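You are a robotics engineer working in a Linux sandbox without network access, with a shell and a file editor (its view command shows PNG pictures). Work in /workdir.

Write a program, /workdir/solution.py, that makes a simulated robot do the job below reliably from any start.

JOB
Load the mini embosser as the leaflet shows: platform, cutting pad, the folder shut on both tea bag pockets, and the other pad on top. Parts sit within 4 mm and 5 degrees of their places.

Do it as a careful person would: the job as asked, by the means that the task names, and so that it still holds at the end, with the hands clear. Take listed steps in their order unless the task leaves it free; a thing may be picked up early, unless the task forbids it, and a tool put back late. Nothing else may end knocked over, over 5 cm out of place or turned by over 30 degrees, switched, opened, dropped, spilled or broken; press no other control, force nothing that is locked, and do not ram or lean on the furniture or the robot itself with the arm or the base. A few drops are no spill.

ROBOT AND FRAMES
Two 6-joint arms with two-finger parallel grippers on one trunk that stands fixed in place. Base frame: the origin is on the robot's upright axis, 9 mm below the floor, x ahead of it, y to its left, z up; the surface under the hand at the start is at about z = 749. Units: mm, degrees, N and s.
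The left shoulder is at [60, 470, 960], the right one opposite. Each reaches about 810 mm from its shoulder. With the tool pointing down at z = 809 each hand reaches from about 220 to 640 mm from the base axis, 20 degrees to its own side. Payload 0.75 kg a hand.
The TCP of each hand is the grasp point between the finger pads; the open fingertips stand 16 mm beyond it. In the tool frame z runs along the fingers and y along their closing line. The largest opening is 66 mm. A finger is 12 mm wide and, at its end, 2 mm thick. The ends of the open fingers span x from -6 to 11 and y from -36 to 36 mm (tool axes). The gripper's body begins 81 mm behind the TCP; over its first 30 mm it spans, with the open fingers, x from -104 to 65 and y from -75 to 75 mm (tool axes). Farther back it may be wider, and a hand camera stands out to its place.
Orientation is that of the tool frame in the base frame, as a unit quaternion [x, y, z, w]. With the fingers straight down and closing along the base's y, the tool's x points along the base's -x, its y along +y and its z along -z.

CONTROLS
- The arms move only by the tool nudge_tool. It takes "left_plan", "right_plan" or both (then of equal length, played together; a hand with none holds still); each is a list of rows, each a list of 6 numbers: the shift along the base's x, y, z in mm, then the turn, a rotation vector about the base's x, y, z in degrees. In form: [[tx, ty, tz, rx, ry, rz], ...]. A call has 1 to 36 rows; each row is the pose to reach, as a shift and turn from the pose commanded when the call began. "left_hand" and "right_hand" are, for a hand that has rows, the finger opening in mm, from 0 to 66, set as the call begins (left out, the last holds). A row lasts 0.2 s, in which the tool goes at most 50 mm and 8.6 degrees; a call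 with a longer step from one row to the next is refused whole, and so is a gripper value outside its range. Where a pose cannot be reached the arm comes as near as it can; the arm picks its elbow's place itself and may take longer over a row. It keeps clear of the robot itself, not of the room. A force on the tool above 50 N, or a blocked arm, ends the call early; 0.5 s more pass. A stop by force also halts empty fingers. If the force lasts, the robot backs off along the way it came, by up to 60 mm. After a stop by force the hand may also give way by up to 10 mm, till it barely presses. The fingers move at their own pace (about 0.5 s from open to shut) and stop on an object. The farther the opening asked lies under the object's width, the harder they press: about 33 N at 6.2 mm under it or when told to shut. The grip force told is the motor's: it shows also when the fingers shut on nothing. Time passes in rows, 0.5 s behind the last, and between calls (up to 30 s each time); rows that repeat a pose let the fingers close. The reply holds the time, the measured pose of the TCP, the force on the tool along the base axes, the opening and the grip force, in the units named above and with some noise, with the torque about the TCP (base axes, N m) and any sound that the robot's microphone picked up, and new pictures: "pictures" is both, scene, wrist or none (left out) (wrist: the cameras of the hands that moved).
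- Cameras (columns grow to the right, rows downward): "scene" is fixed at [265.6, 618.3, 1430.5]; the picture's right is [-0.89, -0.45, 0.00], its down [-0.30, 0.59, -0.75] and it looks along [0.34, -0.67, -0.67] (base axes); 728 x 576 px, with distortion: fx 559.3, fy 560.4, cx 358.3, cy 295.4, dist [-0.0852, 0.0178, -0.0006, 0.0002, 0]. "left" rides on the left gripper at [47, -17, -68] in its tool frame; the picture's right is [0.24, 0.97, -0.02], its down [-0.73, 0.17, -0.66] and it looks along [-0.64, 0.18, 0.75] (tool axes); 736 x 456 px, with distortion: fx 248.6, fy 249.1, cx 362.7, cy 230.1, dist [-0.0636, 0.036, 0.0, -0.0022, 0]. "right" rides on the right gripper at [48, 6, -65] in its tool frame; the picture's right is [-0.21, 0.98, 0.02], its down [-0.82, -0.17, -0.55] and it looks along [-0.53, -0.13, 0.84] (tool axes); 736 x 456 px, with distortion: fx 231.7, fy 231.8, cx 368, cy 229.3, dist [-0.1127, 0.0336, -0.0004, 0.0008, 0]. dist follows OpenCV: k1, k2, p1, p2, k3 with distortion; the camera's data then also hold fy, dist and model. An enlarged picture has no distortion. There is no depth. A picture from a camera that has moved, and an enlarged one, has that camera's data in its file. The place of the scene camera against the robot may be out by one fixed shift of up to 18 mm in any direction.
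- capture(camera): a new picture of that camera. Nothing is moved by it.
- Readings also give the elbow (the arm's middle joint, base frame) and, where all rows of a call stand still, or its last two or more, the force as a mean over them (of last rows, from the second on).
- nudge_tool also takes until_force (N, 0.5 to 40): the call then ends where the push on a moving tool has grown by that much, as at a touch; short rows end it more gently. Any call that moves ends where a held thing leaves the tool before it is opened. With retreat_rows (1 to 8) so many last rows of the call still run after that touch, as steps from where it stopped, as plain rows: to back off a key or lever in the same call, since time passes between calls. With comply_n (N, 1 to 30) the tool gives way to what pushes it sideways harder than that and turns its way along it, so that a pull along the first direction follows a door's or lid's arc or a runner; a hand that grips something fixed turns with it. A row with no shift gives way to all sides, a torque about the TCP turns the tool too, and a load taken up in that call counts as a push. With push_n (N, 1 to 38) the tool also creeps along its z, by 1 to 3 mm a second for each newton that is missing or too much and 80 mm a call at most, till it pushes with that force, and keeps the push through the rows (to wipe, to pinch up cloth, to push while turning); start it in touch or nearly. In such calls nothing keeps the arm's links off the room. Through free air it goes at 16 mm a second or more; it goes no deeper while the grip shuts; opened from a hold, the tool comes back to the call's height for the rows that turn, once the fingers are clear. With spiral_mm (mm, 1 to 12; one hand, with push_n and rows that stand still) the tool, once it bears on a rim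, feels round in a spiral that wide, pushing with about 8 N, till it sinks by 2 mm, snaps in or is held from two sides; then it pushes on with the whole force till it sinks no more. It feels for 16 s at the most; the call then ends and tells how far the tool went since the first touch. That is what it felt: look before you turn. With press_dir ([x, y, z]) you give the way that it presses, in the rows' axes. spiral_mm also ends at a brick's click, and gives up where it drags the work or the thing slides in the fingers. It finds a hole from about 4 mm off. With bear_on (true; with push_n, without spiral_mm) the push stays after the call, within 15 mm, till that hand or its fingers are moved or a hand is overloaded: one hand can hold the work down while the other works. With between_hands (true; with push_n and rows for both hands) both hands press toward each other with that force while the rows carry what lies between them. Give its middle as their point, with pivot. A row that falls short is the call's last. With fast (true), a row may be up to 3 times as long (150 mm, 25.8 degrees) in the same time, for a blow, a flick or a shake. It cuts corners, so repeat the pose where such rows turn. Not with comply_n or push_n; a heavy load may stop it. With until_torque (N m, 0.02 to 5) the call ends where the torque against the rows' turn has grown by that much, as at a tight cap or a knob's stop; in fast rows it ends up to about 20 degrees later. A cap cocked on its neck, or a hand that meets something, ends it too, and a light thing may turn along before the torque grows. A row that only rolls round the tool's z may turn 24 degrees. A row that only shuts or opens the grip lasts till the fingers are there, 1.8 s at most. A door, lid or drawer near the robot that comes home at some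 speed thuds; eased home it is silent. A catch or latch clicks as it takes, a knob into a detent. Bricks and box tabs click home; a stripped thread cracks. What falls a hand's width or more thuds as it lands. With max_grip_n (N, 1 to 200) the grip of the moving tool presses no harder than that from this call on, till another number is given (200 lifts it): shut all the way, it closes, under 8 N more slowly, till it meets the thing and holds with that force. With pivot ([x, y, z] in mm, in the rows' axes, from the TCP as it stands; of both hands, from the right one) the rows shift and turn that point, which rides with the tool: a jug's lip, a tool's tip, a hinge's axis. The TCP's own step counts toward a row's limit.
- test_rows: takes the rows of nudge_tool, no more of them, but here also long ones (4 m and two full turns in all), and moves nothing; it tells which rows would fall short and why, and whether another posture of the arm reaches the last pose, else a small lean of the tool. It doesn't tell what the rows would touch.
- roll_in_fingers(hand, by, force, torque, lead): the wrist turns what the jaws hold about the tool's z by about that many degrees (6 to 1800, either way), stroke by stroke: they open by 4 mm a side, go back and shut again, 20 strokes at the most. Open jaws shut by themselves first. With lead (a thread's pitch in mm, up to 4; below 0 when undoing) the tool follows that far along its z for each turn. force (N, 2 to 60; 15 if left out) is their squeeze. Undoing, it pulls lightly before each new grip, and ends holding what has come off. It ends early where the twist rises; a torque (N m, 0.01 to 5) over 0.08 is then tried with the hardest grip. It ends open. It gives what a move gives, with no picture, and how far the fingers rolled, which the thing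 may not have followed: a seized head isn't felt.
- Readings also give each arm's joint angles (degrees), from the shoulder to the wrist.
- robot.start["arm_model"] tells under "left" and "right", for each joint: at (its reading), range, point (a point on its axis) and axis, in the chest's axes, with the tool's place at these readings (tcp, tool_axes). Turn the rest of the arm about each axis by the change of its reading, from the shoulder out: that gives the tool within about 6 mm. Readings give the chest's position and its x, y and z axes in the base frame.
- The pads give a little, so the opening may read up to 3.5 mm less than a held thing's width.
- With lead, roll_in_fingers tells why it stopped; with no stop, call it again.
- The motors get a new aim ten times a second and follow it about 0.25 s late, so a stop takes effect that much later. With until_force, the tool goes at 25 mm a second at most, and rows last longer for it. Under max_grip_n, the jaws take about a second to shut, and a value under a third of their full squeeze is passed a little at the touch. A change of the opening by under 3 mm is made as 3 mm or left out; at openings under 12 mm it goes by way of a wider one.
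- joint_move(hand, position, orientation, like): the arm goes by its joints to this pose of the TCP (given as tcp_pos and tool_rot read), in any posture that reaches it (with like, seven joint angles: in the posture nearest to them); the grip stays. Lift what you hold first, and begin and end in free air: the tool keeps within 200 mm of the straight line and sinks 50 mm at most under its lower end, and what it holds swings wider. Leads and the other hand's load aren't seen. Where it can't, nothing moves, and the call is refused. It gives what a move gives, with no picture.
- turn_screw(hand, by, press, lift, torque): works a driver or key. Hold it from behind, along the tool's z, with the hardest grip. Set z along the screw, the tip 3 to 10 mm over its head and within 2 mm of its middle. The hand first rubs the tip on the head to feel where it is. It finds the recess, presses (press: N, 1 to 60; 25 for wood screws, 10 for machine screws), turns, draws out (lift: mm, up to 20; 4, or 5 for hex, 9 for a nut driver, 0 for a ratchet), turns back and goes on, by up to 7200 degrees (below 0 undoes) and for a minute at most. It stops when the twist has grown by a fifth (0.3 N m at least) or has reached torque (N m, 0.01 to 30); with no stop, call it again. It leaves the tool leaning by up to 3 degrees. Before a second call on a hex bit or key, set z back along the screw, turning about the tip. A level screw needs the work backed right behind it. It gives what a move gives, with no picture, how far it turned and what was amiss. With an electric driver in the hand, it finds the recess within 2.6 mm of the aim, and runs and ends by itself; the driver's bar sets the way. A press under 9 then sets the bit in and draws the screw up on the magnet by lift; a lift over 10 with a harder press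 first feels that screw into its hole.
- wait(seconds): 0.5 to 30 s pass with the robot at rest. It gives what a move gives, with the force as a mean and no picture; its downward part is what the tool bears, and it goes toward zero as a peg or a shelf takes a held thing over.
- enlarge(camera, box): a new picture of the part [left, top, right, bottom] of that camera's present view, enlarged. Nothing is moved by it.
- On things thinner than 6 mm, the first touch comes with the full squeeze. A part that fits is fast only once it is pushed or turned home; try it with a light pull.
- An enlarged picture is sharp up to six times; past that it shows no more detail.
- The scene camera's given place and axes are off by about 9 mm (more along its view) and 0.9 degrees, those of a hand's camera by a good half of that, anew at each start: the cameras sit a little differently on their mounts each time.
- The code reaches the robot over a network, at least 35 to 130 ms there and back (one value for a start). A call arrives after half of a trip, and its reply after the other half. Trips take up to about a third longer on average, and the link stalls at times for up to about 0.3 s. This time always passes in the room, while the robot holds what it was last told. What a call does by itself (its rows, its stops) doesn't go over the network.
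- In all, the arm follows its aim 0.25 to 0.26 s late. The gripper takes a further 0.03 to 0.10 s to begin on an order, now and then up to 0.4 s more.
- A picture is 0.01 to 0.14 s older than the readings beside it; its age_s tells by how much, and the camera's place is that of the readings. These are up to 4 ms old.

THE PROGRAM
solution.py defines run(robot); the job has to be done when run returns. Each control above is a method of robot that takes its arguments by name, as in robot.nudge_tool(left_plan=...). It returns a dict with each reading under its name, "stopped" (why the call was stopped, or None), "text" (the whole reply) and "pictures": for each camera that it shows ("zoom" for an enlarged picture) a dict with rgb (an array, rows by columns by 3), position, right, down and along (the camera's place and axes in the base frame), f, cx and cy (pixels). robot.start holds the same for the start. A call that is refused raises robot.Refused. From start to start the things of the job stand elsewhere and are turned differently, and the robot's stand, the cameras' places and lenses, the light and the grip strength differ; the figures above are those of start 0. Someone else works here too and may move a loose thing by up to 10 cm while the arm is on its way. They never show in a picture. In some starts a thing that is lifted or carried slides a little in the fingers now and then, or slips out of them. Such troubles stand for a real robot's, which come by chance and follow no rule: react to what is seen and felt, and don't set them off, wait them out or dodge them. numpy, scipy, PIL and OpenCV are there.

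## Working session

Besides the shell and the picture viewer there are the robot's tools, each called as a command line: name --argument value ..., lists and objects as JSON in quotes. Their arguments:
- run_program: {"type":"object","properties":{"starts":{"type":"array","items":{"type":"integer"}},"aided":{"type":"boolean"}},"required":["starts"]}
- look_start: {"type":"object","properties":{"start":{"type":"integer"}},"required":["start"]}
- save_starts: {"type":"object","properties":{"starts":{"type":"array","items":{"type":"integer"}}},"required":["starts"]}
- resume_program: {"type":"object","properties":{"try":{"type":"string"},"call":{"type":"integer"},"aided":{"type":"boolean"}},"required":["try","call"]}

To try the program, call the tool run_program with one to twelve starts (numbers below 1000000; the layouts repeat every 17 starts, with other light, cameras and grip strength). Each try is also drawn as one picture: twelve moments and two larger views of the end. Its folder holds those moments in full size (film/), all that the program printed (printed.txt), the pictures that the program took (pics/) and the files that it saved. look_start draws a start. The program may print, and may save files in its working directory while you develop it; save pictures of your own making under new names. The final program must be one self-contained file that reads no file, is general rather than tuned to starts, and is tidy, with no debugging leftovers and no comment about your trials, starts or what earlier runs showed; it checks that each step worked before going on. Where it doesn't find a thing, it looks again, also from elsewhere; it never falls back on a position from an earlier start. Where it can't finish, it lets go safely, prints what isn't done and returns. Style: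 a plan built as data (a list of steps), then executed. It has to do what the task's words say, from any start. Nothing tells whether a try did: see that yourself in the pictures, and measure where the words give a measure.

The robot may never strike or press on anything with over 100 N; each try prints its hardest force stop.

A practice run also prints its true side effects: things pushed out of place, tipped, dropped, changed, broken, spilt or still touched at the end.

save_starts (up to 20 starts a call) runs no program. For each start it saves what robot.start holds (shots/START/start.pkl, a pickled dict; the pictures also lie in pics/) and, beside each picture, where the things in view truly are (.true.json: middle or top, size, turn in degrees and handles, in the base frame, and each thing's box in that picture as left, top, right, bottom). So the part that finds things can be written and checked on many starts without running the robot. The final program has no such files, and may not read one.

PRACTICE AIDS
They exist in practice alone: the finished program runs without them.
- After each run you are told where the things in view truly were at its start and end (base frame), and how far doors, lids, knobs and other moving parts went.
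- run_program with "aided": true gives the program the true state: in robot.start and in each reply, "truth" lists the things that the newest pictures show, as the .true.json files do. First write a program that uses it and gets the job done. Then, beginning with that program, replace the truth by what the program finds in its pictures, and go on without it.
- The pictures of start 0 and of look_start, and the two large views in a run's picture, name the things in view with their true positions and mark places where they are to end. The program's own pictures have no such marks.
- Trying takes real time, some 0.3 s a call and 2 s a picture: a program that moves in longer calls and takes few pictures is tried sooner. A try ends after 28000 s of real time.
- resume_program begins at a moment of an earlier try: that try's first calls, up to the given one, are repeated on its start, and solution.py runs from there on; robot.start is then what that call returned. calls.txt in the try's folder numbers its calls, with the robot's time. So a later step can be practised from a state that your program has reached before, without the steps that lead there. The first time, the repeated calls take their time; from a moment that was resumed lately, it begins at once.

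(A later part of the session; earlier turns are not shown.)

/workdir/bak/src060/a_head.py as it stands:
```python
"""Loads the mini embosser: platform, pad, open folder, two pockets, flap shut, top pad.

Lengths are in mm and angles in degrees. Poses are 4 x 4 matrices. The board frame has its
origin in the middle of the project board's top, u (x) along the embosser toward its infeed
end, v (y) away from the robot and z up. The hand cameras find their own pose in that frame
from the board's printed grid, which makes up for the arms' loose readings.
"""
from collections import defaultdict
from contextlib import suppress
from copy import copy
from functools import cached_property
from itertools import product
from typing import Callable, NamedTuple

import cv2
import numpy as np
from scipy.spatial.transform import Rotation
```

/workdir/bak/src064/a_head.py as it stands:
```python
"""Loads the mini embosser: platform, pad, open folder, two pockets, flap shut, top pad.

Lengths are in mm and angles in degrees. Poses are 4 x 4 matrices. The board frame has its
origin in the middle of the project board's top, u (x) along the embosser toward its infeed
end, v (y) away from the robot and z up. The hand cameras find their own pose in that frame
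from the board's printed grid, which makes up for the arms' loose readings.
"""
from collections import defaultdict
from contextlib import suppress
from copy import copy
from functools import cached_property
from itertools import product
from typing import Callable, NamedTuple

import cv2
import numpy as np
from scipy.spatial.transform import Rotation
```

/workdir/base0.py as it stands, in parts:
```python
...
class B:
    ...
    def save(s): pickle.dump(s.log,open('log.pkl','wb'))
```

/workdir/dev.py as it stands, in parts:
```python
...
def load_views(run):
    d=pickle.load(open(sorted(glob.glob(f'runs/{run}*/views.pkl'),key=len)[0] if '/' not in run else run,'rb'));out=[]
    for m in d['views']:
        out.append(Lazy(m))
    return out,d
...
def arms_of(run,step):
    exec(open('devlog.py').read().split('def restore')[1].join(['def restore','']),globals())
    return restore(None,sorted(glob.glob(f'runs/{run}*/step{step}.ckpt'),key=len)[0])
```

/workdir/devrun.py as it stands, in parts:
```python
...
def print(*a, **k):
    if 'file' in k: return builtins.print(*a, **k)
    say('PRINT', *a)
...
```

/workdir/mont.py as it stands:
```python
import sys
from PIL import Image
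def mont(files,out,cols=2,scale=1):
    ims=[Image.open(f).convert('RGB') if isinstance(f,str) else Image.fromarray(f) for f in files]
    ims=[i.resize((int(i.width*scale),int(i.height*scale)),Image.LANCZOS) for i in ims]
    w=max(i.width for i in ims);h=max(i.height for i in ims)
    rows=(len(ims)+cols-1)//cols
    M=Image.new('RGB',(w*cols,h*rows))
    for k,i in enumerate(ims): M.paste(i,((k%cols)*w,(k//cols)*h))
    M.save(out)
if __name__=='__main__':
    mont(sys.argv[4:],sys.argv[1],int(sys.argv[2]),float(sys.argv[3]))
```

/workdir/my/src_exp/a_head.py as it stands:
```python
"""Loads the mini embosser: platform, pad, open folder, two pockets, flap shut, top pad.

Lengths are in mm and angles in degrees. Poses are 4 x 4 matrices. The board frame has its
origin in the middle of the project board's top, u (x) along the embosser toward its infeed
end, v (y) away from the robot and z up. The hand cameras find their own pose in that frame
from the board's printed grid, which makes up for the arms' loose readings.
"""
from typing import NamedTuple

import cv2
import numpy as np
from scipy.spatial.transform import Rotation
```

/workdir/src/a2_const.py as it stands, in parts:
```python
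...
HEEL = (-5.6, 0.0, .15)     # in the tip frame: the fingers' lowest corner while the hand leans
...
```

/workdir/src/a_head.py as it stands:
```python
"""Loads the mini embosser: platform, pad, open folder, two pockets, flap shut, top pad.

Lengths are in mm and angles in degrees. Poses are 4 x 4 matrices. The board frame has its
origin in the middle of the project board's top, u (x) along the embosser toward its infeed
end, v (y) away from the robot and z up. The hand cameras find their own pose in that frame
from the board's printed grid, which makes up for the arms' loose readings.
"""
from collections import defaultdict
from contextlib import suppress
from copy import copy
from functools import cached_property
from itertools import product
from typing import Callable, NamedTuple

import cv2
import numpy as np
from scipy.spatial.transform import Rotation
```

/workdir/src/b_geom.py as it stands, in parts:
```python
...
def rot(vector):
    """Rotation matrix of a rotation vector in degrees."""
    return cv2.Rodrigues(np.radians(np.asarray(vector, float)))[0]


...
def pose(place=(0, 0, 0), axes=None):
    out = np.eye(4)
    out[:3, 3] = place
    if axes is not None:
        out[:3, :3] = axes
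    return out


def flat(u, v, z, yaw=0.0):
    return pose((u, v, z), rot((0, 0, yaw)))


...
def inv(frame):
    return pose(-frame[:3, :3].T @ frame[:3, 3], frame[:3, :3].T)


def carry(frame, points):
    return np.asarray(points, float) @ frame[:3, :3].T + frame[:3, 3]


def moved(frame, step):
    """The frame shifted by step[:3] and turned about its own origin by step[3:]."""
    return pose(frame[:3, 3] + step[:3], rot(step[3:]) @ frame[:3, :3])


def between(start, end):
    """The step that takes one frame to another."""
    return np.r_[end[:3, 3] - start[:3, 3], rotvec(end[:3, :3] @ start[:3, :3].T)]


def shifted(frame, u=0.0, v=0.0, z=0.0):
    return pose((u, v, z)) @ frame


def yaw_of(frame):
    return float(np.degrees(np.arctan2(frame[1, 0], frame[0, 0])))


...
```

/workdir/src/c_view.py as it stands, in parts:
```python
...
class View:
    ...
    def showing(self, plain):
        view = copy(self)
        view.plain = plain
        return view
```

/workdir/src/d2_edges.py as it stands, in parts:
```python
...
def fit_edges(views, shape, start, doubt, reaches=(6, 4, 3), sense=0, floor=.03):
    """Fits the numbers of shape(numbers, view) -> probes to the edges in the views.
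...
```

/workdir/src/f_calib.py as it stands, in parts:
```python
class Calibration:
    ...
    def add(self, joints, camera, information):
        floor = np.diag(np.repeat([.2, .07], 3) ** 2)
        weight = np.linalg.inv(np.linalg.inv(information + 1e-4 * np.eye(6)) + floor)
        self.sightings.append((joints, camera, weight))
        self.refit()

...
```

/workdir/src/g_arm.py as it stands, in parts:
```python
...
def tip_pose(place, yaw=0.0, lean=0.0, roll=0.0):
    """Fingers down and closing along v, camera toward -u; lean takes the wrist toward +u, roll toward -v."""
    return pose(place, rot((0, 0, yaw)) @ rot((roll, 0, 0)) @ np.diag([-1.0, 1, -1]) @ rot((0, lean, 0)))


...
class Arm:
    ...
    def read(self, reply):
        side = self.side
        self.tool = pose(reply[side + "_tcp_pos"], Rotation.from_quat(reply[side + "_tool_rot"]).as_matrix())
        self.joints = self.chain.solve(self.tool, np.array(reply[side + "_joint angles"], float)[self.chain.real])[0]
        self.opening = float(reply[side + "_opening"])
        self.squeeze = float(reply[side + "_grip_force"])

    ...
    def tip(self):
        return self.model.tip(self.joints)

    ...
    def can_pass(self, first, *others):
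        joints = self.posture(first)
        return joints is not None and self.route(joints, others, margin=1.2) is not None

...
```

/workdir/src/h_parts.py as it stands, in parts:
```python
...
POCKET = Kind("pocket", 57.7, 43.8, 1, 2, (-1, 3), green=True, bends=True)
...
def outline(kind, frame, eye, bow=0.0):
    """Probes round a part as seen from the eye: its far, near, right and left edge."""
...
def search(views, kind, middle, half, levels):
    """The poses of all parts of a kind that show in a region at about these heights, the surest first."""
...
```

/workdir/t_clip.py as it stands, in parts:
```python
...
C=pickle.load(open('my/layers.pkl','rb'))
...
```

View /workdir/runs/076_start103/q1.png

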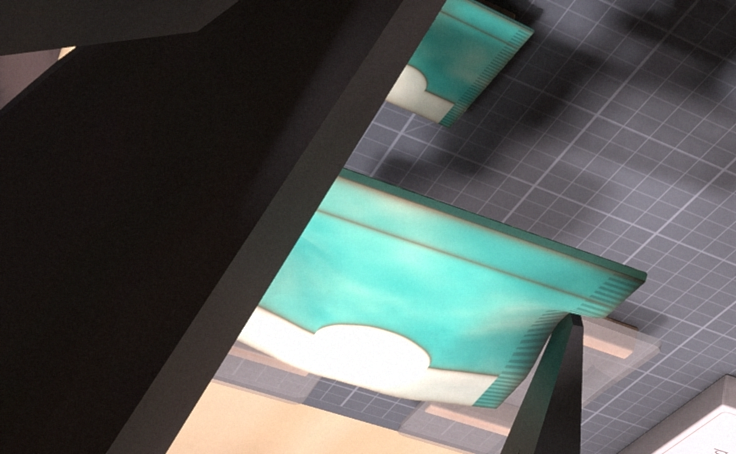

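```bash
cd /workdir && cat > t_l4.py <<'E'
from dev import *
import re
R=[];ims=[]
def fit_held(v,bel):
    def probes(step,view):
        far,near,right,left=outline(POCKET,np.eye(4),carry(inv(bel),view.frame[:3,3]))
        sides=np.vstack([far,near]);sides=sides[abs(sides[:,0,0])>18]
        return carry(bel@moved(np.eye(4),step),np.vstack([sides,right,left]))
    s=np.array([0,-1,3,0,0,0.]);doubt=(3,3,4,6,6,5)
    s,err,met,seen=fit_edges([v.showing(v.log)],probes,s,doubt,(14,10,6,4,3),0,.1)
    return s,met.sum()/max(seen.sum(),1),probes(s,v)
for pat in sys.argv[1:]:
  for p in sorted(glob.glob(f'runs/{pat}*/dev.txt')):
    run=p[5:-8]
    if not glob.glob(f'runs/{run}/step5.ckpt'): continue
    VV,d=load_views(run);V={l.call:l for l in VV};rep={c:r for c,n,r in d['replies']}
    L,A=arms_of(run,5)
    step=0;F=None;fresh=False
    for l in open(p):
        m=re.search(r'checkpoint step(\d)',l)
        if m: step=int(m[1])
        if 'took pocket' in l: fresh=True;tilt0=float(re.search(r' t(\d+)',l)[1])
        if 'PRINT' in l: fresh=False
        m=re.search(r'\[(\d+)\].*droop 0 \[(.*?)\] (\S+) t(\d+) TRUE\[(.*?)\] (\S+) t(\d+)',l)
        if m: hm=m
        m=re.search(r'\[(\d+)\] CHECK pocket \[(.*?)\] (\S+)',l)
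        if m and fresh:
            fresh=False;c=int(hm[1]);v=V[c]()
            bel=pose(np.array(hm[2].split(),float),rot((0,0,float(hm[3])))@rot((float(hm[4]),0,0)))
            tru=carry(inv(bel),np.array(hm[5].split(),float))
            s,sc,pr=fit_held(v,bel)
            A.read(rep[c-1]);t0=A.tip
            k=c
            while rep[k+1]['right_opening']<45.5 and k<int(m[1]): k+=1
            A.read(rep[k]);t1=v.tip@inv(t0)@A.tip
            A.read(rep[k+1]);t2=v.tip@inv(t0)@A.tip
            rel=t1@inv(v.tip)@bel
            heel=carry(inv(bel)@v.tip,HEEL)
            near=carry(t1,np.add(HEEL,(0,-23.5,0)))
            land=np.r_[np.array(m[2].split(),float)[:2],float(m[3])]
            R.append((int(run[:3]),int(run.split('start')[1]),step,land[0]-rel[0,3],land[1]-near[1],land[2]-yaw_of(rel),*s,sc,*tru,float(hm[6])-float(hm[3]),heel[0],heel[2],near[2]-48.7,tilt0,np.degrees(np.arcsin(-t1[0,2])),*between(t1,t2)[[0,1,2,5]]))
R=np.array(R);np.save('my/land4.npy',R)
N='du dv dyaw sx sy sz srx sry srz score tx ty tz tyaw heelx heelz h tilt0 lean ju jv jz jyaw'.split();X=R[:,3:];C=np.corrcoef(X.T);print(len(X))
for i,n in enumerate(N): print(n.ljust(7),'%.2f %.2f'%(X[:,i].mean(),X[:,i].std()),C[i,:3],C[i,10:14] if n[0]=='s' else '')
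E
python3 t_l4.py 058 059 060 064 072
```

```text
98
du      0.44 1.10 [ 1.   -0.11 -0.51] 
dv      23.10 1.20 [-0.11  1.    0.03] 
dyaw    0.36 2.22 [-0.51  0.03  1.  ] 
sx      0.42 0.78 [ 0.59  0.03 -0.22] [ 0.56 -0.03  0.19  0.02]
sy      0.21 0.49 [ 0.02  0.2  -0.01] [-0.02  0.2   0.03  0.09]
sz      6.82 1.14 [ 0.22  0.03 -0.38] [ 0.    0.08  0.8  -0.46]
srx     -0.70 2.97 [ 0.11  0.09 -0.09] [ 0.02  0.39  0.05 -0.01]
sry     1.30 2.95 [0.02 0.15 0.13] [ 0.11 -0.03 -0.07  0.34]
srz     0.09 0.57 [-0.06 -0.    0.14] [ 0.05 -0.04 -0.12 -0.01]
score   0.92 0.05 [ 0.31 -0.01 -0.18] [ 0.25  0.07  0.07 -0.11]
tx      0.34 0.85 [ 0.53  0.08 -0.18] 
ty      -0.55 0.61 [ 0.12 -0.02 -0.18] 
tz      4.60 1.38 [ 0.37  0.01 -0.47] 
tyaw    0.10 1.01 [-0.32  0.15  0.52] 
heelx   3.87 1.29 [0.13 0.01 0.14] 
heelz   -6.04 1.20 [ 0.07  0.19 -0.23] 
h       3.15 1.09 [ 0.14  0.3  -0.11] 
tilt0   2.43 5.71 [-0.04  0.05  0.16] 
lean    36.54 3.37 [ 0.42 -0.09 -0.14] 
ju      -0.02 0.55 [ 0.48 -0.07  0.04] 
jv      -0.04 0.68 [-0.    0.56 -0.08] 
jz      -0.08 0.63 [-0.36  0.38 -0.04] 
jyaw    0.00 0.19 [-0.24 -0.15  0.06] 
```

```bash
cd /workdir && python3 - <<'E'
import numpy as np
np.set_printoptions(precision=2,suppress=True,linewidth=200)
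R=np.load('my/land4.npy');N='du dv dyaw sx sy sz srx sry srz score tx ty tz tyaw heelx heelz h tilt0 lean ju jv jz jyaw'.split();D={n:R[:,3+i] for i,n in enumerate(N)};D['step']=R[:,2]-3
def reg(y,xs):
    A=np.c_[np.ones(len(R)),np.array([D[x]-D[x].mean() for x in xs]).T];b=np.linalg.lstsq(A,D[y],rcond=None)[0];r=D[y]-A@b
    se=np.sqrt(np.diag(np.linalg.inv(A.T@A)))*r.std();print(y,'sd %.2f'%r.std(),' '.join('%s %.2f(%.1f)'%(x,bb,bb/s) for x,bb,s in zip(['c']+xs,b,se)))
for y in('du','dv','dyaw'): reg(y,'sx sy sz srx sry srz heelx heelz h tilt0 lean step'.split())
reg('du',['sx']);reg('du',['lean']);reg('du',['sx','lean']);reg('du',['lean','tilt0'])
print(np.sort(D['dyaw']).round(1)[[0,1,2,3,4,-5,-4,-3,-2,-1]],np.sort(D['du']).round(1)[[0,1,2,-3,-2,-1]],np.sort(D['dv']-23.1).round(1)[[0,1,2,-3,-2,-1]])
E
cat > t_rp.py <<'E'
from dev import *
for run in ('064_start95','064_start76','064_start90','072_start110','060_start78'):
    L,A=arms_of(run,5);F=flat(15,75.7,52.7);out=run
    for side in(1,-1):
      out+=' |'
      for along in(-52,-26,0,26,52):
        ok=[(roll,lean) for roll in((0,4,8,12,16,20) if side>0 else(16,24,32)) for lean in(42,50,30) if A.can_pass(*[F@tip_pose((along,side*v,z),0,lean,roll)@inv(shifted(pose(HEEL),v=side*33)) for v,z in((33,20),(33,-4),(24,-4))])]
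        out+=' %s'%(ok[0][0] if ok else '-')
    print(out)
E
python3 t_rp.py
```

```text
du sd 0.69 c 0.44(6.3) sx 1.41(9.2) sy -0.22(-1.3) sz 0.11(1.3) srx 0.02(0.7) sry -0.20(-5.2) srz -0.08(-0.6) heelx -0.08(-1.2) heelz -0.23(-2.5) h 0.34(3.8) tilt0 -0.02(-1.2) lean -0.01(-0.3) step 0.25(1.5)
dv sd 1.06 c 23.10(215.6) sx -0.07(-0.3) sy 0.39(1.5) sz -0.09(-0.7) srx 0.03(0.7) sry 0.05(0.8) srz 0.08(0.4) heelx 0.08(0.8) heelz 0.13(0.9) h 0.25(1.9) tilt0 0.00(0.3) lean -0.06(-1.5) step -0.67(-2.7)
dyaw sd 1.76 c 0.36(2.0) sx -1.81(-4.7) sy -0.06(-0.1) sz -0.56(-2.6) srx -0.08(-1.2) sry 0.33(3.3) srz 0.40(1.2) heelx 0.36(2.2) heelz -0.03(-0.1) h -0.13(-0.6) tilt0 0.05(1.6) lean 0.10(1.3) step -1.19(-2.9)
du sd 0.89 c 0.44(4.9) sx 0.83(7.2)
du sd 1.00 c 0.44(4.4) lean 0.14(4.6)
du sd 0.88 c 0.44(5.0) sx 0.71(5.4) lean 0.06(1.9)
du sd 1.00 c 0.44(4.4) lean 0.14(4.6) tilt0 -0.00(-0.3)
[-6.6 -4.6 -4.3 -4.3 -4.   4.2  4.6  5.   5.2  6.3] [-2.3 -1.9 -1.4  2.6  3.   3.2] [-3.3 -2.5 -2.3  2.4  2.8  3.1]
064_start95 | - 16 12 8 4 | 24 24 16 16 16
064_start76 | 0 0 0 0 0 | 16 16 16 16 16
064_start90 | 0 0 0 0 0 | 16 16 16 16 16
072_start110 | 0 0 0 0 0 | 16 16 16 16 16
060_start78 | - 20 12 8 4 | 24 24 16 16 16
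```

```bash
cd /workdir && ls && wc -l src/*.py && cat build.sh && cat src/l_plan.py
```

```text
__pycache__
bak
base0.py
brief.sh
build.sh
dev.py
dev.txt
devlog.py
devrun.py
ed.py
exp1.py
exp10.py
exp11.py
exp12.py
exp13.py
exp2.py
exp3.py
exp4.py
exp5.py
exp6.py
exp7.py
exp8.py
exp9.py
expcommon.py
fin.py
fork.py
lg.sh
lq.sh
mont.py
my
pics
runs
sh2.py
sh3.py
shots
show.py
solution.py
src
start0
t.py
t1.py
t2.py
t_53.py
t_65.py
t_arc.py
t_b2.py
t_bed.py
t_bias.py
t_bj.py
t_cage.py
t_clip.py
t_cover.py
t_dr.py
t_drop.py
t_f.py
t_f2.py
t_f3.py
t_f4.py
t_fall.py
t_far.py
t_fb.py
t_fold2.py
t_folder.py
t_fp.py
t_h2.py
t_h3.py
t_hand.py
t_l2.py
t_l3.py
t_l4.py
t_land.py
t_layer.py
t_lie.py
t_mc.py
t_near.py
t_p0.py
t_p1.py
t_pitch.py
t_ps.py
t_pz.py
t_r2.py
t_reach.py
t_route.py
t_rp.py
t_sc.py
t_search.py
t_st.py
t_stack.py
t_tip.py
t_tr.py
t_vp.py
t_vp2.py
t_vp3.py
t_w.py
t_w2.py
t_x.py
tc.py
tf.py
tj.py
tq.py
tr.py
tt.py
x.py
x1.py
x2.py
x3.py
    34 src/a2_const.py
    18 src/a_head.py
   100 src/b_geom.py
    94 src/c_view.py
    67 src/d2_edges.py
   196 src/d_grid.py
    54 src/e_kin.py
   111 src/f_calib.py
   272 src/g_arm.py
   323 src/h_parts.py
   190 src/i_bench.py
   277 src/j_carry.py
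   179 src/k_folder.py
   169 src/l_plan.py
  2084 total
#!/bin/bash
# usage: build.sh [extra files] ; concatenates src + extras into solution.py
cd /workdir; cat src/a_head.py $(LC_ALL=C ls src/*.py | grep -v a_head) "$@" > solution.py; python3 -m py_compile solution.py

# ---------------------------------------------------------------- the plan

TOLERANCE = (4.0, 5.0)      # of a part's place and of its turn
FLAP_FOOT = 1.2     # by how much the upright flap draws the base's outline toward itself
PAST_THE_FLAP = (20, 26, 32)    # from how far toward the robot the open folder is looked at


def see_part(bench, step, before, after):
    """An opaque part's pose if it lies level on the stack."""
    kind, place = step.kind, step.place
    guesses = [place, *Chart([after], place[:3, 3], (90, 60)).candidates(kind, 3)]
    fits = [fit_part([after], kind, guess, (4, 4, .2, 0, 0, 4, 0), (9, 5, 3), faint=kind.green) for guess in guesses]
    for frame, score in sorted(fits, key=lambda fit: -fit[1]):
        distinct = score > .6 if kind.green else score > .4 and end_contrast([after], kind, frame) > .2
        frame = identify([after], kind, frame) if distinct else None
        if frame is not None and all(norm(between(frame, other)[:2]) > 20 for other in bench.laid[kind]):
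            return frame
    return None


def see_layer(bench, step, before, after):
    return new_layer(before, after, step.kind, step.place)


def see_open_folder(bench, step, before, after):
    """The base's pose if it lies on the stack; the flap has to stand and veil what is behind it."""
    folder = new_layer(before, after, FOLDER, step.place) if bench.flap_up else None
    if folder is None:
        return None
    if change(before, after, flap_pose(folder, 90) @ pose((0, 3, 0)), 62, 25) < .07:
        raise Trouble("the folder's flap does not stand open")
    off = between(step.place, shifted(folder, v=-FLAP_FOOT))
    return moved(step.place, off - np.clip(off * (.15, .4, 0, 0, 0, .5), -.8, .8))     # the hand is as sure as this look


def misfit(bench):
    """How the folder and its pockets lie as a whole against their places.

    Gives the shift whose undoing would leave them the widest margins, and how much of the tolerance
    the worst of them takes up now and then.
    """
    frames = bench.laid[FOLDER] + bench.laid[POCKET]
    places = np.array([FOLDER_PLACE, INNER_PLACE, OUTER_PLACE][:len(frames)])
    offsets = np.array([between(place, frame)[[0, 1, 5]] for place, frame in zip(places, frames)])
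    steps = np.vstack([(0, 0, 0), offsets.mean(0) + np.mgrid[-4:4:41j, -4:4:41j, -4:4:41j].reshape(3, -1).T])
    left = offsets - steps[:, None]
    left[..., 1] -= np.radians(steps[:, 2:]) * (places[:, 0, 3] - STACK_U)
    shares = np.c_[norm(left[..., :2]) / TOLERANCE[0], np.abs(left[..., 2]) / TOLERANCE[1]]
    best = (shares ** 6).sum(1).argmin()
    whole = POCKETS_PLACE @ flat(*steps[best, :2], 0, steps[best, 2]) @ inv(POCKETS_PLACE)
    return whole, shares[0].max(), shares[best].max()


def see_shut_folder(bench, step, before, after):
    """The folder's pose if its flap lies on the pockets, which show where it has got to."""
    way, green = veiled_pockets(after, POCKETS_PLACE, bench.laid[POCKET])
    if green < .05:
        raise Trouble("the pockets no longer show in the folder")
    bench.flap_up = green > .3
    bench.note_shift(way)
    return None if bench.flap_up else levelled(bench.laid[FOLDER][0], step.place[2, 3])


def see_contents(bench, step, before, after):
    """The pose of the shut folder and its pockets as a whole; it counts as in place unless a shift is worth while."""
    if see_shut_folder(bench, step, before, after) is None:
        raise Trouble("the folder has come open")
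    whole, now, then = misfit(bench)
    return whole @ step.place if now > max(.68, then + .1) else step.place


def slide_contents(bench, step, lying):
    """Slides the shut folder by the way that it and its pockets have to go as a whole."""
    folder = bench.bed @ levelled(bench.laid[FOLDER][0], SHUT_PLACE[2, 3])
    slide(bench, step._replace(place=step.place @ inv(lying) @ folder), folder)


def slide_pocket(bench, step, lying):
    """Slides a pocket to its place and notes how far the slippery folder has come along."""
    slide(bench, step, lying)
    place, was = inv(bench.bed) @ step.place, inv(bench.bed) @ lying
    folder, slid = bench.laid[FOLDER][0], place @ inv(was)
    pockets = [place, *(way @ pocket for pocket in bench.laid[POCKET] for way in (np.eye(4), slid))]
    seen = new_layer(bench.looks[FOLDER][0], bench.inspect(PAST_THE_FLAP), FOLDER, FOLDER_PLACE, pockets)
    if seen is not None:
        came, whole = (between(folder, other)[[0, 1, 5]] for other in (shifted(seen, v=-FLAP_FOOT), slid @ folder))
        if came @ whole > whole @ whole / 2:
            bench.note_shift(slid)


def work_at(bench, step):
    """Works at one step till a look at the stack shows it done."""
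    before, lying, searches, mends = bench.inspect(step.rolls), None, 0, 0
    bench.looks[step.kind].append(before)
    if step.kind is POCKET:
        step = step._replace(place=moved(step.place, .8 * between(step.place, misfit(bench)[0] @ step.place)))
    for _ in range(10):
        on_board = step._replace(place=bench.bed @ step.place)
        try:
            if lying is None:
                step.act(bench, on_board)
            else:
                mends += 1
                step.mend(bench, on_board, bench.bed @ lying)
        except Trouble as trouble:
            print(f"{step.what}: {trouble}")
            searches += isinstance(trouble, Missing)
            bench.let_go(step.kind)
            bench.inspect()
        lying = step.check(bench, step, before, bench.inspect(step.rolls))
        if lying is not None:
            off = between(step.place, lying)[[0, 1, 5]] / step.leeway
            if max(norm(off[:2]), abs(off[2])) < 1 + .06 * mends:
                bench.note_laid(step.kind, lying)
                return
        elif searches > 1:
            break
    raise Trouble("it did not work in several attempts")


class Chore(NamedTuple):
    """A step that gets the bench ready."""
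    what: str
    carry_out: Callable


class Step(NamedTuple):
    """A step that builds up the stack."""
    what: str
    kind: Kind
    place: np.ndarray       # of the part's top, in the embosser's frame
    act: Callable
    check: Callable         # gives the part's pose on the stack, or None
    mend: Callable          # takes it from there to its place
    leeway: tuple = (2.3, 2.3, 3.4)     # along and across in mm, and in degrees
    rolls: tuple = FROM_ABOVE      # from how far toward the robot the check may look

    def carry_out(self, bench):
        work_at(bench, self)


PLATFORM_PLACE = flat(STACK_U, BED_V, 43.7)
FOLDER_PLACE = flat(STACK_U, BED_V + .7, 48.7)
INNER_PLACE, POCKETS_PLACE, OUTER_PLACE = (flat(STACK_U + along, BED_V, 49.7) for along in (-31.4, 0, 31.4))
SHUT_PLACE = shifted(FOLDER_PLACE, z=4)
PLAN = [
    Chore("a look round the board", Bench.survey),
    Chore("the folder made safe from tipping", steady_folder),
    Step("the platform on the embosser's bed", PLATFORM, PLATFORM_PLACE, lay, see_part, lay),
    Step("a cutting pad on the platform", PAD, flat(STACK_U, BED_V, 46.7), lay, see_layer, slide, (2.8, 3.6, 3.4)),
    Step("the open folder on the pad", FOLDER, FOLDER_PLACE, lay_folder, see_open_folder, slide, (3, 3.5, 6), PAST_THE_FLAP),
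    Step("the inner pocket in the folder", POCKET, INNER_PLACE, lay, see_part, slide_pocket, (4.4, 4.4, 7)),
    Step("the outer pocket in the folder", POCKET, OUTER_PLACE, lay, see_part, slide_pocket, (4.6, 4.6, 7)),
    Step("the folder shut", SHUT_FOLDER, SHUT_PLACE, shut_flap, see_shut_folder, slide, (7, 4.5, 5)),
    Step("the layers squared up", SHUT_FOLDER, SHUT_PLACE, square_up, see_contents, slide_contents, (.7, .7, .7)),
    Step("the other pad on top", PAD, flat(STACK_U, BED_V, 55.7), lay, see_layer, slide, (2.9, 2.9, 3.4)),
]


def run(robot):
    bench, steps = Bench(robot), list(PLAN)
    try:
        while steps:
            steps[0].carry_out(bench)
            steps.pop(0)
    except Trouble as trouble:
        print(f"Stopped, as {trouble}. Not done: {'; '.join(step.what for step in steps)}.")
    bench.park(bench.right)
```

```bash
cd /workdir && cat src/j_carry.py
```

```text
# ---------------------------------------------------------------- laying a part that is held by its edges

class Grip(NamedTuple):
    """How the right hand takes a part by its long edges and lets it go again."""
    along: float        # from the part's middle toward the wrist
    depth: float        # of the fingers' heels under its top
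    leans: tuple
    before: float       # the openings to come with, to hold with and to let go with
    shut: float
    after: float
    force: float        # the least squeeze that shows it held
    sag: float          # of its ends, when it hangs in the fingers
    drop: float         # how high it is let go at the least
    rolls: tuple        # how far it may be tipped toward the robot then
    throw: tuple        # how far it glides on, along and across, and turns as it falls flat
    askew: tuple = (0, -4, 4)       # how far the hand may be tipped against it when taking it
    aside: tuple = (0,)     # and how far off its middle, so that the closing jaws push it over


GRIPS = {PLATFORM: Grip(7, 7.5, (42, 30, 15), WIDE_OPEN, 50, WIDE_OPEN, 10, 4, 1, (0, 4, 8, 12), (-.4, -.3, 0),
                        (0, 4, -4, 8, -8)),
         PAD: Grip(4, 11, (42, 30), WIDE_OPEN, 57.2, WIDE_OPEN, .8, 10, 5, (0, 4, 8, 12, 16), (-.9, -.2, 0)),
         POCKET: Grip(2, 6, (35, 42, 27, 20, 10), 54, 42.2, 47, 0, 0, 3, (30, 34), (0, 2.7, -.3), (0, 6, -6), (0, 4, 8))}
CLEARANCE = 2.5     # of the fingers' heels over what lies under a part as it is let go
PRESS = 3.0         # how far under a surface the fingers aim to rest on it
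BACK_OFF = pose((0, 0, -23))
SQUASH = 4.5        # the most that the jaws read under the width of a part that they hold


def grasp(grip, lean):
    """The tip's pose in the part's frame."""
    return tip_pose((grip.along * lean / grip.leans[0], 0, -grip.depth), 0, lean) @ inv(pose(HEEL))


def tipped(kind, frame, roll):
    """A part's pose tipped up about its near edge."""
    return frame @ pose((0, -kind.width / 2, 0), rot((roll, 0, 0))) @ pose((0, kind.width / 2, 0))


def overlap(kind, frame, other_kind, other, margin):
    points = carry(inv(other) @ frame, lattice(kind.length / 2, kind.width / 2, 2))[..., :2]
    return bool((np.abs(points) < (other_kind.length / 2 + margin, other_kind.width / 2 + margin)).all(-1).any())


def way_to_stack(kind, lying, end):
    """A part's poses from the board: lifted, level beside the embosser, and over its end."""
    grip = GRIPS[kind]
    aside = (165, 0) if lying[0, 3] > 110 and lying[1, 3] > 20 else (25, -105)
    height = grip.drop + grip.sag + 8
    close = inside(carry(lying, lattice(kind.length / 2, kind.width / 2, 2)), EMBOSSER[0], 30).any()
    lift = end[2, 3] + height - lying[2, 3] if close else 20 + grip.sag
    return shifted(lying, z=lift), shifted(levelled(end), *aside, height), shifted(end, 8, z=height)


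def choose_way(bench, kind, lying, place):
    """The grasp, the tip's pose for it and where the part is let go.

    If no grasp serves at both ends, that is a free spot on the board where it can be taken anew.
    None if it cannot be taken at all.
    """
    arm, grip = bench.right, GRIPS[kind]

    def fits(tip, rise):
        return bench.fits(arm, tip) and arm.posture(shifted(tip, z=rise)) is not None

    def is_free(spot):
        others = [(other, frame) for other, frames in bench.loose.items() for frame in frames
                  if other is not kind or norm(between(frame, lying)[:2]) > 30]
        return not any(overlap(kind, spot, other, frame, 10) for other, frame in others + bench.stands if frame is not spot)

    short = place @ inv(flat(*grip.throw[:2], 0, grip.throw[2]))
    direct = [(lean, tipped(kind, short, roll)) for roll, lean in product(grip.rolls, grip.leans)]
    spots = [frame for other, frame in bench.stands if other is kind]
    spots += [flat(u, v, kind.thickness) for u, v in ((255, 80), (55, -25), (-120, -55), (135, -70), (255, 120))]
    by_a_spot = [(lean, spot) for spot in spots if is_free(spot) for lean in (0, -12)]
    for askew, aside, (lean, end) in (way for ends in (direct, by_a_spot) for way in product(grip.askew, grip.aside, ends)):
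        held = grasp(grip, lean)
        first = lying @ pose(held[:3, 3] + (0, aside, 0), rot((askew, 0, 0)) @ held[:3, :3])
        if bench.grazes_embosser(first, grip.before):
            continue
        if (lean <= 0 or abs(yaw_of(lying)) < 100) and fits(first, 35) and fits(end @ held, grip.drop + 10):
            if lean <= 0 or arm.can_pass(first, *(stop @ held for stop in way_to_stack(kind, lying, end))):
                return held, first, end
    return None


def seen_again(views, kind, frame):
    """A part's pose bettered by these views, the last of which has to show it still there."""
    loose = 3 * (tilt_of(frame) > 4)
    by_all, agreement = fit_part(views, kind, frame, (1.5, 1.5, 2.5, loose, loose, 1.5, 1), (12, 7, 4, 3))
    for guess in (by_all, frame) if agreement > .6 else (frame,):
        now, score = fit_part(views[-1:], kind, guess, (3, 3, .7, 0, 0, 3, 1), edges=2)
        if score > .5 and guess is by_all and norm(between(guess, now)) < 1.5:
            return by_all
    if score < .5:
        raise Trouble(f"the {kind.name} is no longer where it was")
    del views[:-1]
    return now


def holds(arm, kind):
    return kind.width - SQUASH < arm.opening < kind.width + 2 and abs(arm.squeeze) >= GRIPS[kind].force


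def check_grip(arm, kind):
    if not holds(arm, kind):
        raise Trouble(f"the fingers do not hold the {kind.name}")


def take(bench, kind, lying, views, held, first):
    """Grips a part, looking at it again on the way down; gives the grasp as it came out, the last view and the part in it."""
    arm, grip = bench.right, GRIPS[kind]
    aim = inv(lying) @ first
    opening = min(grip.before + 2 * abs(aim[1, 3]), WIDE_OPEN)
    bench.travel(arm, shifted(first, z=35), grip=opening)
    for height in (grip.depth + 16, grip.depth + 5):
        arm.move(shifted(lying @ aim, z=height), step=10)
        if height < grip.depth + 10:
            arm.settle(shifted(lying @ aim, z=height), (2, 1, 2))
        view = arm.look()
        if views:
            views.append(view)
            lying = seen_again(views, kind, lying)
    goal = lying @ aim
    floor = bench.floor_under(kind, lying, goal)
    goal = shifted(goal, z=max(0, floor - carry(goal, HEEL)[2]))
    arm.move(goal, step=5)
    for overrun in (1.2, 1.2, 3, 3, 3):
        arm.settle(goal, (2, 1, .7), tries=4)
        arm.jaws(grip.shut)
        if holds(arm, kind) and arm.opening > grip.shut - overrun:
            break
        arm.jaws(opening)
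    if arm.opening < grip.shut - .7:
        arm.jaws(arm.opening)       # else the jaws would open again by their least step
    check_grip(arm, kind)
    bench.holder = arm, shifted(arm.tip, z=grip.depth + 1), kind.width - SQUASH
    return shifted(held, *between(aim, inv(lying) @ arm.tip)[:3] * (1, 0, 1)), (view, lying)


def in_hand(arm, view, kind, held, seen):
    """The grasp as the view shows it, after any slide in the fingers."""
    check_grip(arm, kind)
    slid = slid_by(kind, *seen, view, view.tip @ inv(held)) if kind.opacity == 1 else 0.0
    if slid is None and kind is POCKET:
        raise Trouble("the pocket is not in the hand")
    return shifted(held, -(slid or 0.0))


def lay(bench, step, lying=None):
    """Brings a part to its place, from the board or from where it lies amiss on the stack."""
    arm, kind, grip, views = bench.right, step.kind, GRIPS[step.kind], []
    if lying is None:
        lying, views = bench.find(arm, kind)
    for _ in range(3):
        way = choose_way(bench, kind, lying, step.place)
        if way is not None or not views:
            break
        drag_clear(bench, kind, lying)
        lying, views = bench.find(arm, kind)
    if way is None and views:
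        raise Trouble(f"the {kind.name} lies where it cannot be taken")
    if way is None:
        return slide(bench, step, lying)
    (held, seen), end = take(bench, kind, lying, views, *way[:2]), way[2]
    onto_stack = bench.near_embosser(end)
    lifted, beside, over = way_to_stack(kind, arm.tip @ inv(held), end)
    if not views:
        arm.move(shifted(arm.tip, z=6 + grip.sag), step=6)
    elif onto_stack:
        for stop in (lifted, beside):
            held = in_hand(arm, arm.move(stop @ held, step=15, look=True), kind, held, seen)
        arm.move(over @ held, step=12)
    else:
        height = bench.highest(lying, end, kind.length / 2 + 20) + kind.thickness + grip.sag + 8
        held = in_hand(arm, arm.move(shifted(arm.tip, z=height - lying[2, 3]), step=15, look=True), kind, held, seen)
        arm.swing(shifted(end @ held, z=height - end[2, 3]))
    depth = -carry(held, HEEL)[2]       # a tipped part glides down the near finger by that much
    goal = shifted(end @ held, v=(grip.depth - depth) * end[2, 1], z=max(grip.drop, CLEARANCE + depth - kind.thickness))
    arm.move(shifted(goal, z=7), step=10)
    arm.settle(shifted(goal, z=7), (2, .8, 2), tries=4)
    slid = between(held, in_hand(arm, arm.look(), kind, held, seen))
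    goal = moved(goal, slid * (norm(slid) > 1))
    arm.move(goal, step=5)
    arm.settle(goal, tries=4, spare=1)
    arm.jaws(grip.after)
    bench.holder = None
    arm.draw_back(8, -tilt_of(end) / 2, 25)
    if not onto_stack:
        bench.loose[kind][0] = end
        lay(bench, step)


def push_round(bench, kind, lying, turn):
    """Turns a flat part by about that angle: the near finger slowly pushes one end of it away."""
    arm, along = bench.right, np.copysign(.42 * kind.length, turn)
    edge, depth, push = -kind.width / 2 - .8, -.7 * kind.thickness, min(np.radians(turn) * along * 1.65, 7)
    heels = ((edge - 4, 20), (edge - 4, depth), (edge + push, depth))
    ways = ([lying @ tip_pose((along, v, z), 0, lean, roll) @ inv(shifted(pose(HEEL), v=-15)) for v, z in heels]
            for roll, lean in product((30, 38), (42, 30, 50)))
    above, beside, end = first_of(way for way in ways if arm.can_pass(*way))
    bench.travel(arm, above, grip=30, look=True)
    arm.move(beside, step=8)
    arm.settle(beside, (3, 1, .15 * kind.thickness + .2))
    arm.move(end, step=2)
    arm.draw_back(8, -15, 25)


def drag(bench, arm, lying, way):
    """Slides a flat part by that way with the fingertips resting on its middle."""
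    yaws = (-75, -30, 0, 30, 55) if arm is bench.right else (180, 150, 210, 120)
    holds = (tip_pose(lying[:3, 3], yaw, lean) @ inv(pose(HEEL)) for yaw, lean in product(yaws, (30, 42)))
    hold = first_of(hold for hold in holds if all(bench.fits(arm, end) and not bench.grazes_embosser(end, 20)
                                                  for end in (hold, shifted(hold, *way), shifted(hold @ BACK_OFF, z=5))))
    bench.travel(arm, shifted(hold @ BACK_OFF, z=5), grip=12)
    arm.move(shifted(hold, z=4), step=8)
    arm.settle(shifted(hold, z=4), (3, 3, 1.2))
    above = arm.tip
    for deeper in (0, 1.5, 3):
        arm.press(shifted(hold, *between(hold, above)[:2], -PRESS - deeper))
        if arm.tip[2, 3] < hold[2, 3] + .6:
            break
    goal = aim = shifted(arm.tip, *between(arm.tip, above)[:2] / 2 + way, -PRESS - deeper)
    for attempt in range(6):
        arm.press(aim)
        miss = between(arm.tip, goal)[:2]
        if norm(miss) < .6 + .15 * attempt:
            break
        aim = shifted(aim, *.6 * miss)
    arm.move(shifted(arm.tip, z=6), shifted(arm.tip @ BACK_OFF, z=5), step=6)


def slide(bench, step, lying):
    """Pushes a part round if it lies askew, and else drags it to its place."""
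    way = between(lying, step.place)
    if abs(way[5]) > step.leeway[2]:
        push_round(bench, step.kind, lying, way[5])
    else:
        drag(bench, bench.right, lying, way[:2])


def drag_clear(bench, kind, lying):
    """Slides a part that cannot be taken away from the embosser, or else toward the hand's side of the board."""
    spot = lying[:2, 3]
    away = spot - (np.clip(spot[0], *BED_ENDS), BED_V)
    if norm(away) > 130 or spot[1] > BED_V:
        away = np.subtract((220, 60) if spot[1] > BED_V else (120, -50), spot)
    goal = shifted(levelled(lying, kind.thickness if tilt_of(lying) > 6 else None), *35 * unit(away))
    drag(bench, bench.right, lying, 35 * unit(away))
    bench.loose[kind][0] = goal


def square_up(bench, step):
    """Lines the layers up between the jaws.

    Each finger first pushes slowly from its side, as a knock would make the pockets slide in the folder.
    """
    arm, edge, platform = bench.right, PLATFORM.width / 2 + .7, bench.bed @ PLATFORM_PLACE

    def way(along, least_roll, lean):
        depth = least_roll / 3 - 1.7
        heels = ((16, -1, -edge - 9, 25), (16, -1, -edge - 9, -1.5), (16, -1, -edge, -1.5),
                 *((least_roll, 1, v, depth) for v in (WIDE_OPEN - edge, edge, WIDE_OPEN / 2)))
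        return [platform @ tip_pose((along, v, z), 0, lean, roll) @ inv(shifted(pose(HEEL), v=side * WIDE_OPEN / 2))
                for roll, side, v, z in heels]

    choice = first_of(choice for choice in product((0, 15, 30), (0, 4, 8), (42, 50)) if arm.can_pass(*way(*choice)))
    above, beside, *pushes, centred = way(*choice)
    bench.travel(arm, above, grip=WIDE_OPEN, look=True)
    arm.move(beside, step=8)
    arm.settle(beside, (3, 1, 1), tries=4)
    arm.move(*pushes, centred, step=3, turn=2.5)
    arm.settle(centred, (3, .7, 1))
    arm.jaws(PLATFORM.width + .2 + choice[1] / 4)       # jaws that are rolled would pinch the stack
    arm.jaws(WIDE_OPEN)
    arm.draw_back(8, -choice[1] / 2, 30)
```

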